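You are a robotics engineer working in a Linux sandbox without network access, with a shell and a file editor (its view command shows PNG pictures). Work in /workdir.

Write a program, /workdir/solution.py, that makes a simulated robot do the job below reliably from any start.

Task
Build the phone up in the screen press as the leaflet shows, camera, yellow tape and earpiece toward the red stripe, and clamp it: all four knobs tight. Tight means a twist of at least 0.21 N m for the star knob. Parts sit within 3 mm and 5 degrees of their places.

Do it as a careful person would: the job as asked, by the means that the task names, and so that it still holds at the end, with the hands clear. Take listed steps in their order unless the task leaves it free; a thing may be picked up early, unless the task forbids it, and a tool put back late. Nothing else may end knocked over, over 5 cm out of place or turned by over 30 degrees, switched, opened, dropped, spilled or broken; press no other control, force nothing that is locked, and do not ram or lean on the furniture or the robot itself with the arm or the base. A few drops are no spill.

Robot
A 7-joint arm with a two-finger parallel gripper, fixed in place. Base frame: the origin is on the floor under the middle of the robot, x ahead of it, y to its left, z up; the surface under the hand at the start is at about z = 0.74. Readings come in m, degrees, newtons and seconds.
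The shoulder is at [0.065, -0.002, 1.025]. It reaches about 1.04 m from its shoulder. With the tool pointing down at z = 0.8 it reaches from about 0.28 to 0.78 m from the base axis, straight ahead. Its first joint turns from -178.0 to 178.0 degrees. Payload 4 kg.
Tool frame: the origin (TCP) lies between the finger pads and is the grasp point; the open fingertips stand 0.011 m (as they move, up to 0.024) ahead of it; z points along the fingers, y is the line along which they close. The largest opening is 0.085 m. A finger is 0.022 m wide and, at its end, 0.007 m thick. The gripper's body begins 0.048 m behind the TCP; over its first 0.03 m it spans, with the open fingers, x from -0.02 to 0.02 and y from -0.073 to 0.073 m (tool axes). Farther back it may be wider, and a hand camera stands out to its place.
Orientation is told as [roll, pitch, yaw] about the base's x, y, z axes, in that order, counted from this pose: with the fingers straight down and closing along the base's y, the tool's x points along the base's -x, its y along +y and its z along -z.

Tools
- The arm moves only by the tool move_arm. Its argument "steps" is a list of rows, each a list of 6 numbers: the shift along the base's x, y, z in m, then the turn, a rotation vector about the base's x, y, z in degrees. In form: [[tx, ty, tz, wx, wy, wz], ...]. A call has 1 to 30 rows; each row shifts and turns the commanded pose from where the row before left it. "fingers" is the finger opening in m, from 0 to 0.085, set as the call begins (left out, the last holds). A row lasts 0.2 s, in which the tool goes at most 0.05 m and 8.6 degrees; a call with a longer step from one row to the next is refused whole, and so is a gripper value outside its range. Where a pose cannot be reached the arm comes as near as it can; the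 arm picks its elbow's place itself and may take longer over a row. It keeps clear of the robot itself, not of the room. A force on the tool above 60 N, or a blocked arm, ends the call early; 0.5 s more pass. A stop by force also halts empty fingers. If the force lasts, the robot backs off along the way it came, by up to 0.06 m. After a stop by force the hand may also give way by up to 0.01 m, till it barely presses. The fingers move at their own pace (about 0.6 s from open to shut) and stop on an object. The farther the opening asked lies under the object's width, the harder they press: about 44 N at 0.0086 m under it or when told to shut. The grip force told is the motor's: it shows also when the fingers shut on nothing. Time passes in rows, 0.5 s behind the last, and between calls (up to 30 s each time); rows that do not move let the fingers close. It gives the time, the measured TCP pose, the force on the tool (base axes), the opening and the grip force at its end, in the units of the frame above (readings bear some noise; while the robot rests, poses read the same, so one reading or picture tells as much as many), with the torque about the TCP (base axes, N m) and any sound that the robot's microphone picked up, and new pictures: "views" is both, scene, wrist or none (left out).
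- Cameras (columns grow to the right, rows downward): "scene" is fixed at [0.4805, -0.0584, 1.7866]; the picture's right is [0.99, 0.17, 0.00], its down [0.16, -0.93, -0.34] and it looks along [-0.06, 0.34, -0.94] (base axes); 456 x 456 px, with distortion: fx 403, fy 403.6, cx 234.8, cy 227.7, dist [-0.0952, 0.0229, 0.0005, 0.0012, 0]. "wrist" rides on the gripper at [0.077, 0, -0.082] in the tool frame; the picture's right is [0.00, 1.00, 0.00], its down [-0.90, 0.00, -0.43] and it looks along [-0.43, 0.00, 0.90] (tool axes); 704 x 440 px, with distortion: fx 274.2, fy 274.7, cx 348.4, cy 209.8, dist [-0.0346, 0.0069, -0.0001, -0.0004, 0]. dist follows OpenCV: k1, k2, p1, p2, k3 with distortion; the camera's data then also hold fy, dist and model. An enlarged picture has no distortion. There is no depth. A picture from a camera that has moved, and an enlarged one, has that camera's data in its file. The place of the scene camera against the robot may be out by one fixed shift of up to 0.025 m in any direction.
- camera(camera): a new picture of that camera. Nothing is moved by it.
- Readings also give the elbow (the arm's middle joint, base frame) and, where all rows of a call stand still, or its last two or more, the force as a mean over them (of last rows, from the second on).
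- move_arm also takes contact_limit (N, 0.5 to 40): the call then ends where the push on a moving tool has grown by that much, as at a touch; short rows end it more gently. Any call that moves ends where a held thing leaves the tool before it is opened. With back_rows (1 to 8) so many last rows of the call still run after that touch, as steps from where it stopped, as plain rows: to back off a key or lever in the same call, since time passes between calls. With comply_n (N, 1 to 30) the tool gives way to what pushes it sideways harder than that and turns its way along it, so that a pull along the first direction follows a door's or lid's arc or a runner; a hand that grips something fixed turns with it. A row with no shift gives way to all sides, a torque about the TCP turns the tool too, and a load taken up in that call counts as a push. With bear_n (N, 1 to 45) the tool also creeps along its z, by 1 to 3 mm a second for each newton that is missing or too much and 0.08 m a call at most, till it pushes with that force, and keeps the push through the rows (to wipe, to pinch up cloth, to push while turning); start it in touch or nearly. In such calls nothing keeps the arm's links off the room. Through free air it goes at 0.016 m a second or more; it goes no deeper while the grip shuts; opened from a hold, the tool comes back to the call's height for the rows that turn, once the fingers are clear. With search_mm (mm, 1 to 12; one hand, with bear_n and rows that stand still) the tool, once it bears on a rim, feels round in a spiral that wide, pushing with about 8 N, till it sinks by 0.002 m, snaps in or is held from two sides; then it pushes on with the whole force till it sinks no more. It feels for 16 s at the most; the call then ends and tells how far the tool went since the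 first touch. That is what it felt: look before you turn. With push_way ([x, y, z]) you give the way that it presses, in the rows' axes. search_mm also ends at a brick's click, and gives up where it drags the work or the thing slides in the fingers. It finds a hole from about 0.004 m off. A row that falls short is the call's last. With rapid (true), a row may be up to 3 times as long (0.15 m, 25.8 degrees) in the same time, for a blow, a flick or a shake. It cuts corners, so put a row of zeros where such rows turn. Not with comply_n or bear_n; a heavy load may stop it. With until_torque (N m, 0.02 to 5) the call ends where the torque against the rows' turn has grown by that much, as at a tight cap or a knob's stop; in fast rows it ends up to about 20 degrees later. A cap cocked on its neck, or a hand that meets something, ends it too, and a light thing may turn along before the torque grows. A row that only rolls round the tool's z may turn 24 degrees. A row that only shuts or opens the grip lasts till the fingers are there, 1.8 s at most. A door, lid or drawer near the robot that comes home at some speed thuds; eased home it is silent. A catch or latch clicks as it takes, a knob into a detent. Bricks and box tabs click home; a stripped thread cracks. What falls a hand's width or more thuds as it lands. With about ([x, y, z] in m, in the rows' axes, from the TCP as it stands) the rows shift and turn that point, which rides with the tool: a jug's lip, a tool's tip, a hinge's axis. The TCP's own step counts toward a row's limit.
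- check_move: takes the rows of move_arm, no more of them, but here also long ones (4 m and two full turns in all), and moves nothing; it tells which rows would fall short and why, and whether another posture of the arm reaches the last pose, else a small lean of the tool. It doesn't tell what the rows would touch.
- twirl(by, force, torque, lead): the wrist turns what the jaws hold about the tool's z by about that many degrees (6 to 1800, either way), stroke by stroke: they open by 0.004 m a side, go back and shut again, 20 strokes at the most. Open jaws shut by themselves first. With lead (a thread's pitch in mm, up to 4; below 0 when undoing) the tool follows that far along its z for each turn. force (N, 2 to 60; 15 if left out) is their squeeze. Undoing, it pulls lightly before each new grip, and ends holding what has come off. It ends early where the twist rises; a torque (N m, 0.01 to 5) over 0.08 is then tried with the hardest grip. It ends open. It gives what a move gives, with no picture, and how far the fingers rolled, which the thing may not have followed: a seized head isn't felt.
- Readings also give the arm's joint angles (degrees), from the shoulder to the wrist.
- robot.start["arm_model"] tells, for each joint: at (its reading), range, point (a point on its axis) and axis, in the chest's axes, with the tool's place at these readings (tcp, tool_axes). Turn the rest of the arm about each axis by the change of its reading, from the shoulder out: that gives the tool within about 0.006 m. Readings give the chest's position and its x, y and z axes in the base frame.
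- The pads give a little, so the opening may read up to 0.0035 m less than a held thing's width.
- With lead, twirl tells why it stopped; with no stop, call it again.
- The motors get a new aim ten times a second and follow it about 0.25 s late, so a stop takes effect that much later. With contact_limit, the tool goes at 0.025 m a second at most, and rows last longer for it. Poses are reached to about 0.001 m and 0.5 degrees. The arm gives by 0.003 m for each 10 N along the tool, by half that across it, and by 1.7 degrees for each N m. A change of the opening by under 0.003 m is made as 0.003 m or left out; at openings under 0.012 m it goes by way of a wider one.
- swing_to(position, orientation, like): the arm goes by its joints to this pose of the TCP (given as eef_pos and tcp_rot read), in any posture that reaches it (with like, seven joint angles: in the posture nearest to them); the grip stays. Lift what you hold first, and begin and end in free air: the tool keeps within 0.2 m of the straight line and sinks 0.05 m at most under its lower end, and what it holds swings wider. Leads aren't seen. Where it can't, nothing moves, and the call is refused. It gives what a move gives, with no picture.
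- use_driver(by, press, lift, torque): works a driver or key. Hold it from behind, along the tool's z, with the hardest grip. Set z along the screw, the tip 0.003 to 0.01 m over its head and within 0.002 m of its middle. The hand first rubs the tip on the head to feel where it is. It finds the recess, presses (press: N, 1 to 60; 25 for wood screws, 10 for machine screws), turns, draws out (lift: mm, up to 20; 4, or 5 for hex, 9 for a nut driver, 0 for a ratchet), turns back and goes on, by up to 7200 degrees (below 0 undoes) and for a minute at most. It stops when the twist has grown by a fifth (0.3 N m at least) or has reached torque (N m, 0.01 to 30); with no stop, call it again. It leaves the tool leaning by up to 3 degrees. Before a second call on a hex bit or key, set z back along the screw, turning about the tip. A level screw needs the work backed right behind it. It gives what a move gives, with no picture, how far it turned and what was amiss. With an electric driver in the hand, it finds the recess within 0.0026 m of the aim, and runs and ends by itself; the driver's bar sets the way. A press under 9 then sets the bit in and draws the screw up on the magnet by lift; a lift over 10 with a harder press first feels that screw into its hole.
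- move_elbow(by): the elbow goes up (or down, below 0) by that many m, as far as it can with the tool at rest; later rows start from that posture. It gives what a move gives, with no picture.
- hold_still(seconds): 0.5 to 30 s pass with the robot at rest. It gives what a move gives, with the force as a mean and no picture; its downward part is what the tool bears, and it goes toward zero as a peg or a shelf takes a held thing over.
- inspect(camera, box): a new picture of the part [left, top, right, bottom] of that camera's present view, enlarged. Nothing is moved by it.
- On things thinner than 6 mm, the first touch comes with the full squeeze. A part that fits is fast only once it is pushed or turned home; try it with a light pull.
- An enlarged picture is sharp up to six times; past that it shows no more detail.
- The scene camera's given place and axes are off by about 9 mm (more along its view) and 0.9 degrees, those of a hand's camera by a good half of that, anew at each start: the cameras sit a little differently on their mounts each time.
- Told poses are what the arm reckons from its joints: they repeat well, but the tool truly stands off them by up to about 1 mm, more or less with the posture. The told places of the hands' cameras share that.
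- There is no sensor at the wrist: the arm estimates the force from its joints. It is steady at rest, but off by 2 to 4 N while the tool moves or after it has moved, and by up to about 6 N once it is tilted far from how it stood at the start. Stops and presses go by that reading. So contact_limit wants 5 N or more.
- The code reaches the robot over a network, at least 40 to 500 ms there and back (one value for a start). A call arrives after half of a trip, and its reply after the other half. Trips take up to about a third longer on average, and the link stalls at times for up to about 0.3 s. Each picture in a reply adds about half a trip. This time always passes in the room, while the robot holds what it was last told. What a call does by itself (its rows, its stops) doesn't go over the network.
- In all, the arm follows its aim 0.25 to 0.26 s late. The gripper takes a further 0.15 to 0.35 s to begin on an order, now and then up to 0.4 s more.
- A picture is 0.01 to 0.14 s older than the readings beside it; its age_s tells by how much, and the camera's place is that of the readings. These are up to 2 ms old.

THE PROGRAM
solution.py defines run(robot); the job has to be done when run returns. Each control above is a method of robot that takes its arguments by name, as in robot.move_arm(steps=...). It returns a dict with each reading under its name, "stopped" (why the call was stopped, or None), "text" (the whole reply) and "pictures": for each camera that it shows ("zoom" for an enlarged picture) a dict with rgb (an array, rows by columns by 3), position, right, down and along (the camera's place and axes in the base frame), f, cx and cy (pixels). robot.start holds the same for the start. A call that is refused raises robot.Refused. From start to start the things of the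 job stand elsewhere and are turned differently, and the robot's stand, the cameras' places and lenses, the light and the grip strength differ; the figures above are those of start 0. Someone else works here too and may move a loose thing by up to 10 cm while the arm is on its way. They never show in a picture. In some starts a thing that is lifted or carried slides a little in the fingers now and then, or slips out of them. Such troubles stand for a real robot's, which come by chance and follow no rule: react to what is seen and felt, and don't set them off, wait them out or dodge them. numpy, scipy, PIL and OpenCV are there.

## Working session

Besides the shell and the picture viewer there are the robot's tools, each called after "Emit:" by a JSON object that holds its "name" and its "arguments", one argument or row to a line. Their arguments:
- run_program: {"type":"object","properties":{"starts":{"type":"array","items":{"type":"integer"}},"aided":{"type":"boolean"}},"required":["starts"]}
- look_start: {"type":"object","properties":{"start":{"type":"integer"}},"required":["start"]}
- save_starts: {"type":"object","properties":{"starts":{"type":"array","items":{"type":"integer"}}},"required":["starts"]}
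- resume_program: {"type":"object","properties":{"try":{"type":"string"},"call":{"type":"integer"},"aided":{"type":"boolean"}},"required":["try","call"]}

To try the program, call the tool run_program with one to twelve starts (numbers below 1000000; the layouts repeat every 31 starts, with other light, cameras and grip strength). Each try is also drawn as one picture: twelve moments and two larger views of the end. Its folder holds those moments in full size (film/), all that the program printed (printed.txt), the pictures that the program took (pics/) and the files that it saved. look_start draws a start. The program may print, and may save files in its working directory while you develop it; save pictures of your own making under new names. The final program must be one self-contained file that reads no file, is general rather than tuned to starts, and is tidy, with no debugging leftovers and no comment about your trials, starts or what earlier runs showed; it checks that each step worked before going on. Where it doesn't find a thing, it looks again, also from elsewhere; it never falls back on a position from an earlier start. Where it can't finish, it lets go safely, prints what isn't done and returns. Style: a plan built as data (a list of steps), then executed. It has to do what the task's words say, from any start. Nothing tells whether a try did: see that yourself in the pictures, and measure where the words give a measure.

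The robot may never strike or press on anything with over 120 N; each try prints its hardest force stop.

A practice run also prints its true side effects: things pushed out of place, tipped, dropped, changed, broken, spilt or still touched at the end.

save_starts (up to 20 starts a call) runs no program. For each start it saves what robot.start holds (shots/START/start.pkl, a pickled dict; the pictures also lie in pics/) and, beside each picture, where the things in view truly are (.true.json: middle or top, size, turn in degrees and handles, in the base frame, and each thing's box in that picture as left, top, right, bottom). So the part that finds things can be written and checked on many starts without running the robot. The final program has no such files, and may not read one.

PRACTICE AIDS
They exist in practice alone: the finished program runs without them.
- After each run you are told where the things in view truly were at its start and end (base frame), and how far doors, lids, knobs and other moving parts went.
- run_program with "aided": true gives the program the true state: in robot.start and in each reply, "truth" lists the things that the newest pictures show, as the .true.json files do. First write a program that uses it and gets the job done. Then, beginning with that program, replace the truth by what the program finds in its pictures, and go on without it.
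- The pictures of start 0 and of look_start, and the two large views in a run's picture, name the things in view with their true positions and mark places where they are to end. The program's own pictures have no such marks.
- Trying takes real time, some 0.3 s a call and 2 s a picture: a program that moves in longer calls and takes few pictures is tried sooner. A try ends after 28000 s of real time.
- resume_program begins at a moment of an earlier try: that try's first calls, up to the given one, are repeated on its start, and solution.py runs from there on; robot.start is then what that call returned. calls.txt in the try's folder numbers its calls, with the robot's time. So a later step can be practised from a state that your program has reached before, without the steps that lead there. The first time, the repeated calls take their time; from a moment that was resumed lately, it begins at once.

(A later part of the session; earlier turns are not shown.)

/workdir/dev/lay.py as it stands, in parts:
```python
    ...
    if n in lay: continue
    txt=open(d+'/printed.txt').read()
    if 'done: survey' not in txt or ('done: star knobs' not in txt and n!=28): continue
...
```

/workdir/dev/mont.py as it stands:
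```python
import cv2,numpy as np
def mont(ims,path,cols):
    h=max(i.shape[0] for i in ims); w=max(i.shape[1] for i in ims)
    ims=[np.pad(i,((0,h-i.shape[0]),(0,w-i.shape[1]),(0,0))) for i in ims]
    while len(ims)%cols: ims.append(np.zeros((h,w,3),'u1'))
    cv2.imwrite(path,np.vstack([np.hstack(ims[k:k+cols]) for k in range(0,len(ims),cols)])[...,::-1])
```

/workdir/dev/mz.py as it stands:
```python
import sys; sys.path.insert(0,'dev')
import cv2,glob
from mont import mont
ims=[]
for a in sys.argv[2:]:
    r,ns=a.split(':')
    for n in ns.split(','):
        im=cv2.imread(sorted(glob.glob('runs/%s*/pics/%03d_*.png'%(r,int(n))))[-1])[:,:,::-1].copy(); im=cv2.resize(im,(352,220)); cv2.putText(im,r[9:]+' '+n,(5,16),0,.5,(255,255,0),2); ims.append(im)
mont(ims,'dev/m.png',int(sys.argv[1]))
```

View /workdir/dev/m.png

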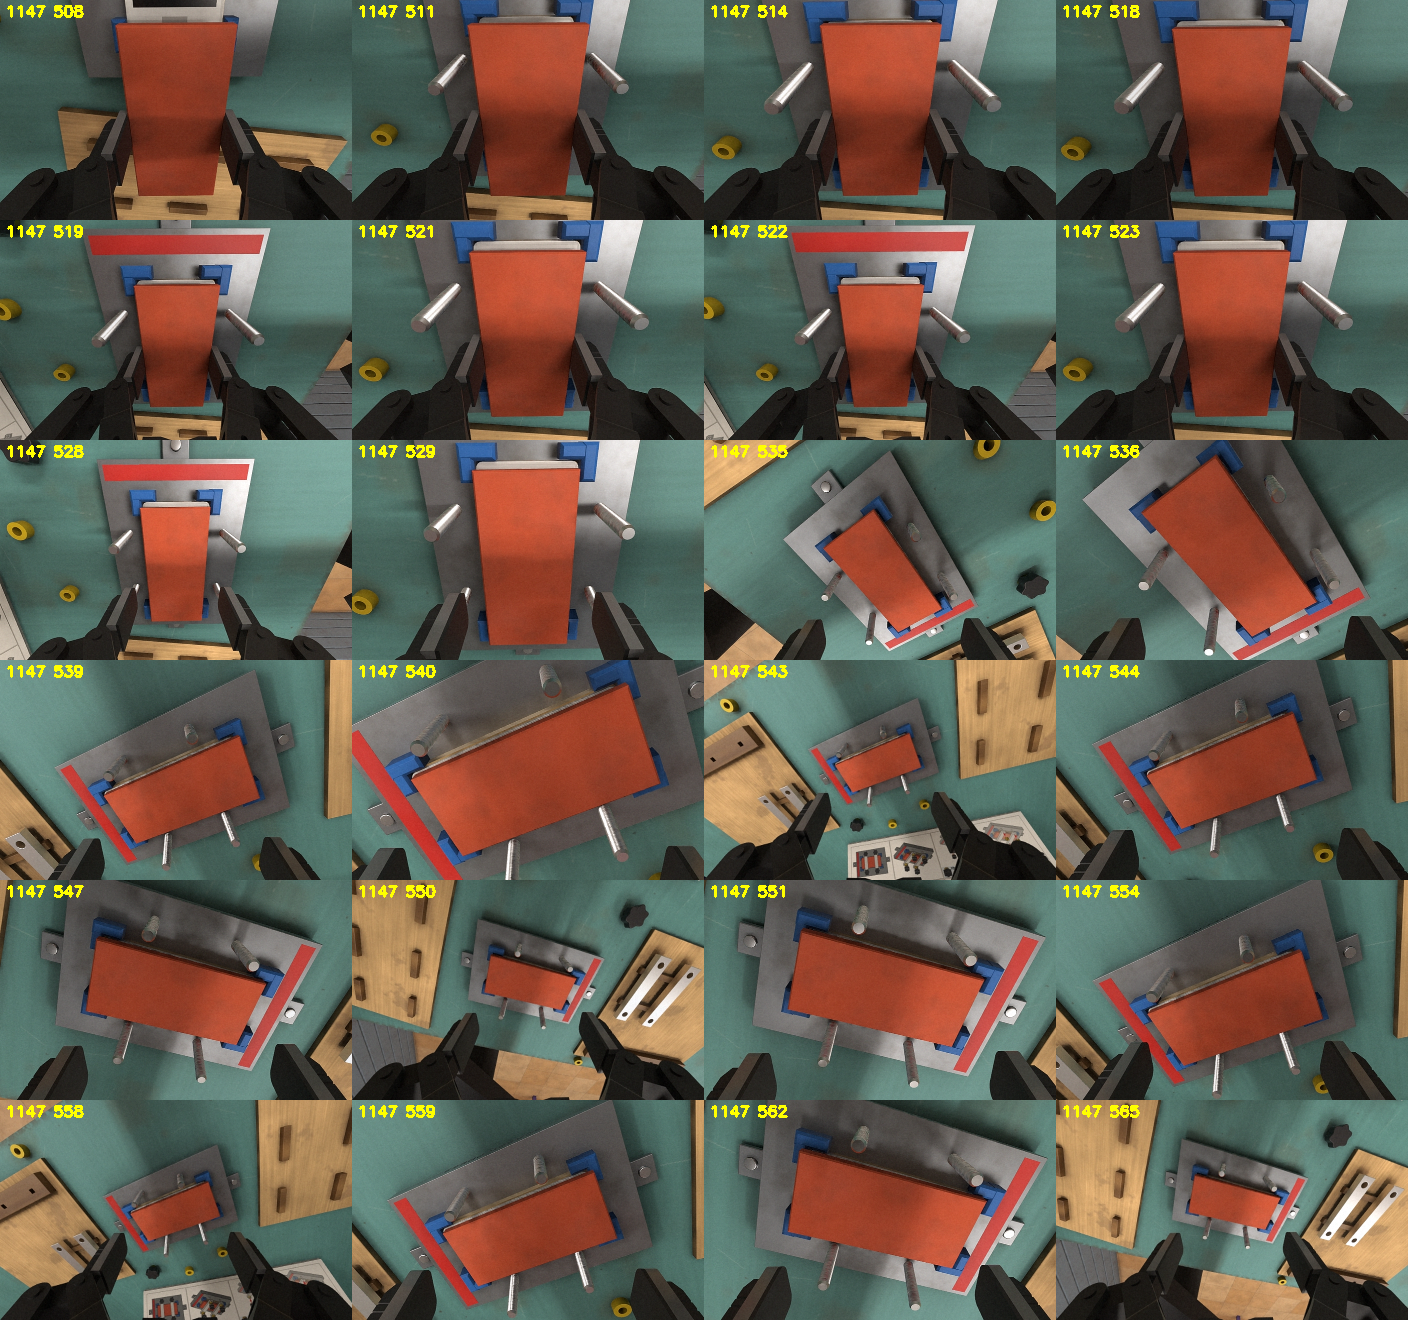

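```bash
cd /workdir; ls runs/082_start1147/pics | grep png | awk -F_ '$1>=565 && $1<=680' | tr '\n' ' '; python3 dev/mz.py 4 082_start1147:569,575,582,589,592,595,600,605,606,611,612,615,616,620; sed -n 2255,2280p solution.py; sed -n 2425,2450p solution.py; grep -n "trying again" -B22 -A12 solution.py | sed -n 1,70p
```

```text
565_wrist.png 566_zoom.png 569_zoom.png 575_zoom.png 582_zoom.png 589_zoom.png 592_zoom.png 593_zoom.png 595_zoom.png 596_zoom.png 600_zoom.png 605_zoom.png 606_zoom.png 611_zoom.png 612_zoom.png 615_wrist.png 616_zoom.png 620_zoom.png 625_zoom.png 631_zoom.png 637_zoom.png 638_zoom.png 640_zoom.png 641_zoom.png 655_zoom.png 660_zoom.png 661_zoom.png 666_zoom.png 667_zoom.png 670_wrist.png 671_zoom.png 674_zoom.png 679_zoom.png     def drag(self, thing, way, spin=0.0):
        """Press on a part with the shut fingers and draw it along."""
        arm, obstacles = self.arm, self.bench.firm(thing)
        top = np.r_[thing.middle[:2], apply(thing.T, thing.shape.points)[:, 2].max()]
        if thing.shape in FLAT_PARTS:
            top = thing.middle + Z / (2 * np.abs(thing.T[2, :3]) / np.ptp(thing.shape.points, axis=0)).max()
        options, tips = [], self.leanings(top, (0, 15, -15, 30, 40))
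        for (tip, lean), yaw, ahead in product(tips, range(0, 360, 30), (0, 6 * MM)):
            R = tip @ turn(Z, yaw + heading(self.bench.press[:3, 0])) @ DOWN
            corners = rect(-11, 11, -7.5, 7.5, fingertip(0) / MM) @ R.T
            T = pose(R, top + ahead * unit(way) - corners[corners[:, 2] < corners[:, 2].min() + 2 * MM].mean(0))
            stops = [shifted(T, by) for by in (0.05 * Z, 0 * Z, way / 2, way)]
            postures = [arm.chain.posture(stop, 1) for stop in stops]
            if all(joints is not None for joints in postures):
                room = clearance(np.vstack([apply(stop, hand_skin(0)) for stop in stops]), obstacles, 4 * MM)
                cost = (ahead / 6 - room) / MM + lean / 15 + np.abs(postures[0] - arm.joints).max() / 200
                options += [(cost, len(options), T)] * bool(room > 0)
        if not options:
            raise Trouble('the hand has no room at the part')
        T = min(options)[2]
        arm.fingers(0)
        self.travel(shifted(T, 0.05 * Z))
        arm.line(shifted(T, 4 * MM * Z), 0.01, contact_limit=8)
        arm.line(shifted(T, -6 * MM * Z), 1 * MM, contact_limit=5)
        end = nudged(arm.aim, np.r_[way, 0, 0, np.radians(spin)])
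        arm.rows(rows_between(arm.aim, end, np.linalg.norm(way) / 14, 1) + [REST] * 2, bear_n=6)
                    return True
                if result.trust > 0.5 and count > 2:
                    thing.T = result.T
                    return False

    def check(self, thing, step, goal):
        """See to it that a part sits in its seat, and list it as built in."""
        bench, thing.T = self.bench, goal
        bench.built.append(thing)
        seated = self.inspect(thing, step, goal)
        for _ in range(4):
            if seated is False and step.thread and gap(thing.T[:3, 3], goal[:3, 3]) < 3 * MM:
                self.turn_knob(thing, 720, FREE_TWIST)
                seated = self.inspect(thing, step, goal)
        if seated:
            return bench.set_downs.clear()
        bench.built.remove(thing)
        if seated is None:
            self.look_after(thing)
        else:
            bench.loose.append(thing)
        raise Trouble('the part does not sit in its seat')

    def coax(self, thing, step, goal):
        """Draw a flat part that rides on a rim into its seat."""
        if not step.holds(goal, thing.T):
2485-        if thing.shape in PHONE_PARTS and (slides or step.holds(goal, thing.T)):
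2486-            return self.coax(thing, step, goal)
2487-        move = thing.tries != 8 and Chooser(self.arm.chain, self.bench, thing, step).choose()
2488-        return self.carry(thing, step, move) if move else self.dislodge(thing, step)
2489-
2490-    def free_hand(self):
2491-        if self.held:
2492-            thing = self.held.thing
2493-            try:
2494-                self.put_back()
2495-            except Slip:
2496-                self.let_go(0.05 * Z)
2497-                self.look_after(thing)
2498-
2499-    def fit_parts(self, step):
2500-        for _ in range(8 + 8 * len(step.seats)):
2501-            try:
2502-                self.free_hand()
2503-                self.advance(step)
2504-            except Hopeless:
2505-                raise
2506-            except Trouble as trouble:
2507:                print(f'{step.name}: {trouble}; trying again')
2508-            if not self.bench.vacant(step):
2509-                return
2510-        raise Trouble('too many tries')
2511-
2512-    def turn_knob(self, knob, degrees, torque):
2513-        """Turn a knob that sits on its stud; tells whether it held against the torque."""
2514-        arm, R = self.arm, turn(Z, heading(self.outward(knob.middle)) - 90) @ DOWN
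2515-        T = pose(R, apply(knob.T, [0, 0, 5 * MM + fingertip(0.0285)]))
2516-        arm.fingers(0.042)
2517-        self.travel(shifted(T, 0.03 * Z))
2518-        arm.line(T, 0.005, contact_limit=10)
2519-        if apart(arm.T, T)[0] > 3 * MM:
--
2522-        held, rolled = self.twirl(degrees, torque)
2523-        left = knob.T[2, 3] - (self.bench.press @ KNOBS.seats[0])[2, 3]
2524-        knob.T, knob.wound = shifted(knob.T, -Z * min(rolled / 360 * LEAD * MM, left)), knob.wound + rolled
2525-        arm.shift(0.03 * Z, 0.01)
2526-        return held and rolled < 35
2527-
2528-    def free_turn(self, knob, goal, step):
2529-        """How far a knob can be run down freely. The count of its turns is trusted if the pictures bear it out."""
2530-        seen, counted = (knob.T - goal)[2, 3] / MM, step.knobs.thread - knob.wound / 360 * LEAD
2531-        left = counted if abs(counted - seen) < 0.75 else seen - 0.45
2532-        return max(left - step.gap, 0) / LEAD * 360
2533-
2534-    def clamp(self, step):
2535-        bench = self.bench
2536-        seats = [bench.press @ step.knobs.seats[k] for k in (0, 2, 1, 3)]
2537-        knobs = [min(bench.built, key=lambda thing: (thing.shape is not KNOB, apart(thing.T, T)[0])) for T in seats]
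2538-        for torque in step.torques:
2539-            turns = [step.turn + self.free_turn(knob, T, step) for knob, T in zip(knobs, seats)]
2540-            try:
2541-                if all([self.turn_knob(knob, degrees, torque) for knob, degrees in zip(knobs, turns)]):
2542-                    break
2543-            except Trouble as trouble:
2544:                print(f'{step.name}: {trouble}; trying again')
2545-        else:
2546-            raise Trouble('the knobs do not get tight')
2547-        if not all(self.inspect(knob, replace(step.knobs, thread=0), T) for knob, T in zip(knobs, seats)):
2548-            raise Trouble('a knob is tight, but not seen to bear on its spacer')
2549-
2550-    def do(self, step):
2551-        {Surveying: self.take_stock, Fitting: self.fit_parts, Clamping: self.clamp}[type(step)](step)
2552-
2553-    def take_stock(self, step):
2554-        for left in range(step.tries - 1, -1, -1):
2555-            try:
```

View /workdir/dev/m.png

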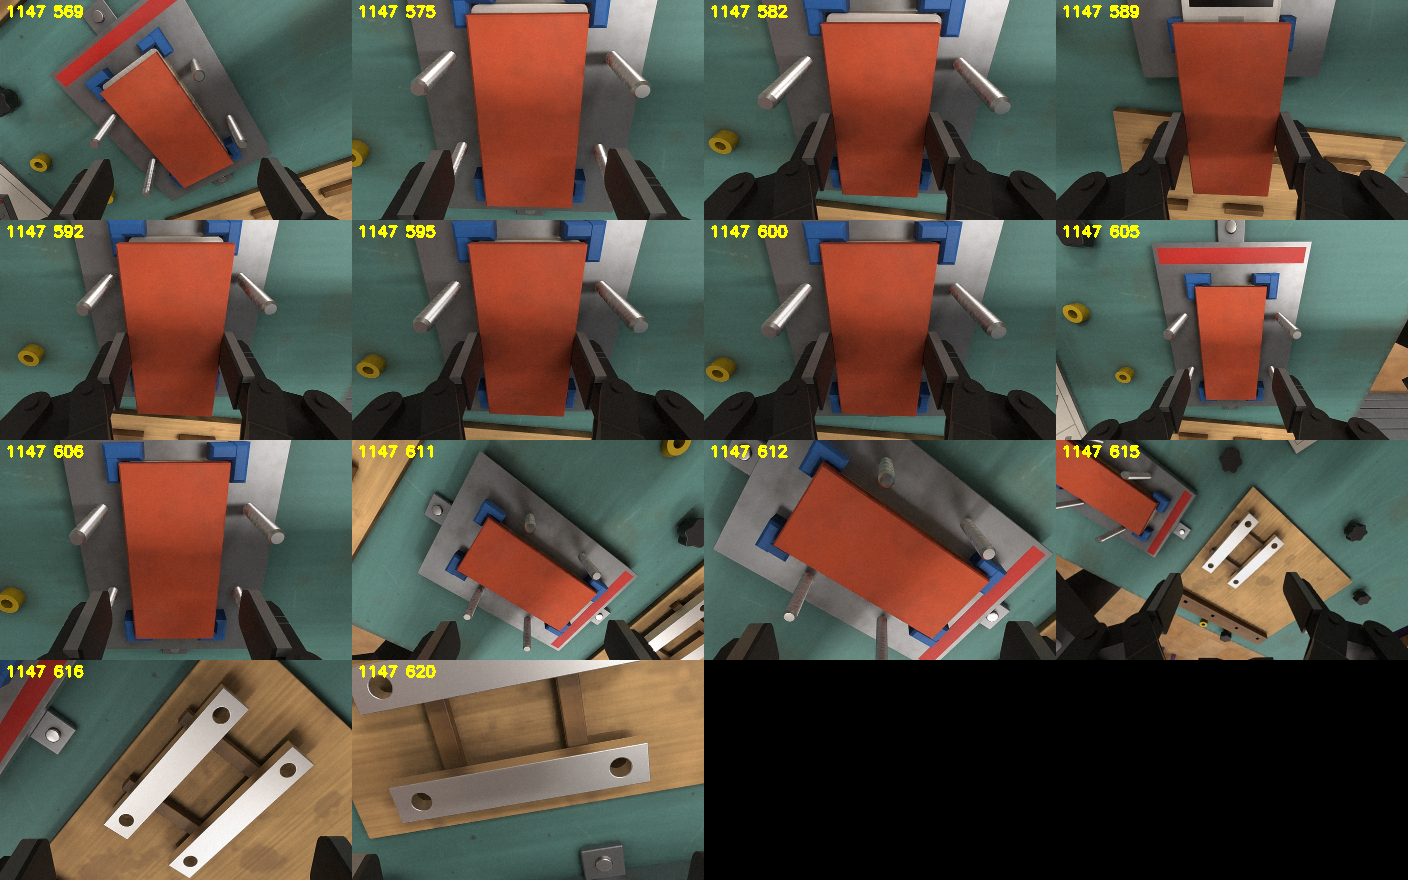

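```bash
cd /workdir; for d in runs/080_* runs/081_* runs/082_*; do cmp -s solution.py $d/solution.py && echo -n "same " || echo -n "DIFF($d) "; done; echo; grep -H "trying again\|not done" runs/08[012]_*/printed.txt | sed 's#runs/##;s#/printed.txt##'; grep -l "done: clamp$" runs/08[012]_*/printed.txt | wc -l; grep -n "Clamping(" -A2 solution.py | tail -6
```

```text
same same same same same same same same same same same same same same same same same same same same same 
080_start1188:spacers: the part slipped out of the fingers; trying again
081_start1131:corner stops: the part is not in the fingers; trying again
081_start1136:spacers: the part slipped out of the fingers; trying again
082_start1139:corner stops: the part slipped out of the fingers; trying again
082_start1139:corner stops: the part is not where it was; trying again
082_start1139:corner stops: the part slipped out of the fingers; trying again
082_start1147:pressure pad: the part does not sit in its seat; trying again
082_start1147:pressure pad: the hand has no room at the part; trying again
082_start1147:pressure pad: the hand has no room at the part; trying again
082_start1147:pressure pad: the hand has no room at the part; trying again
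21
1403:    Clamping('clamp', KNOBS, gap=0.65, turn=70, torques=(0.4,) * 4 + (0.31,) * 3 + (0.26,) * 10)]
1404-
1405-
```

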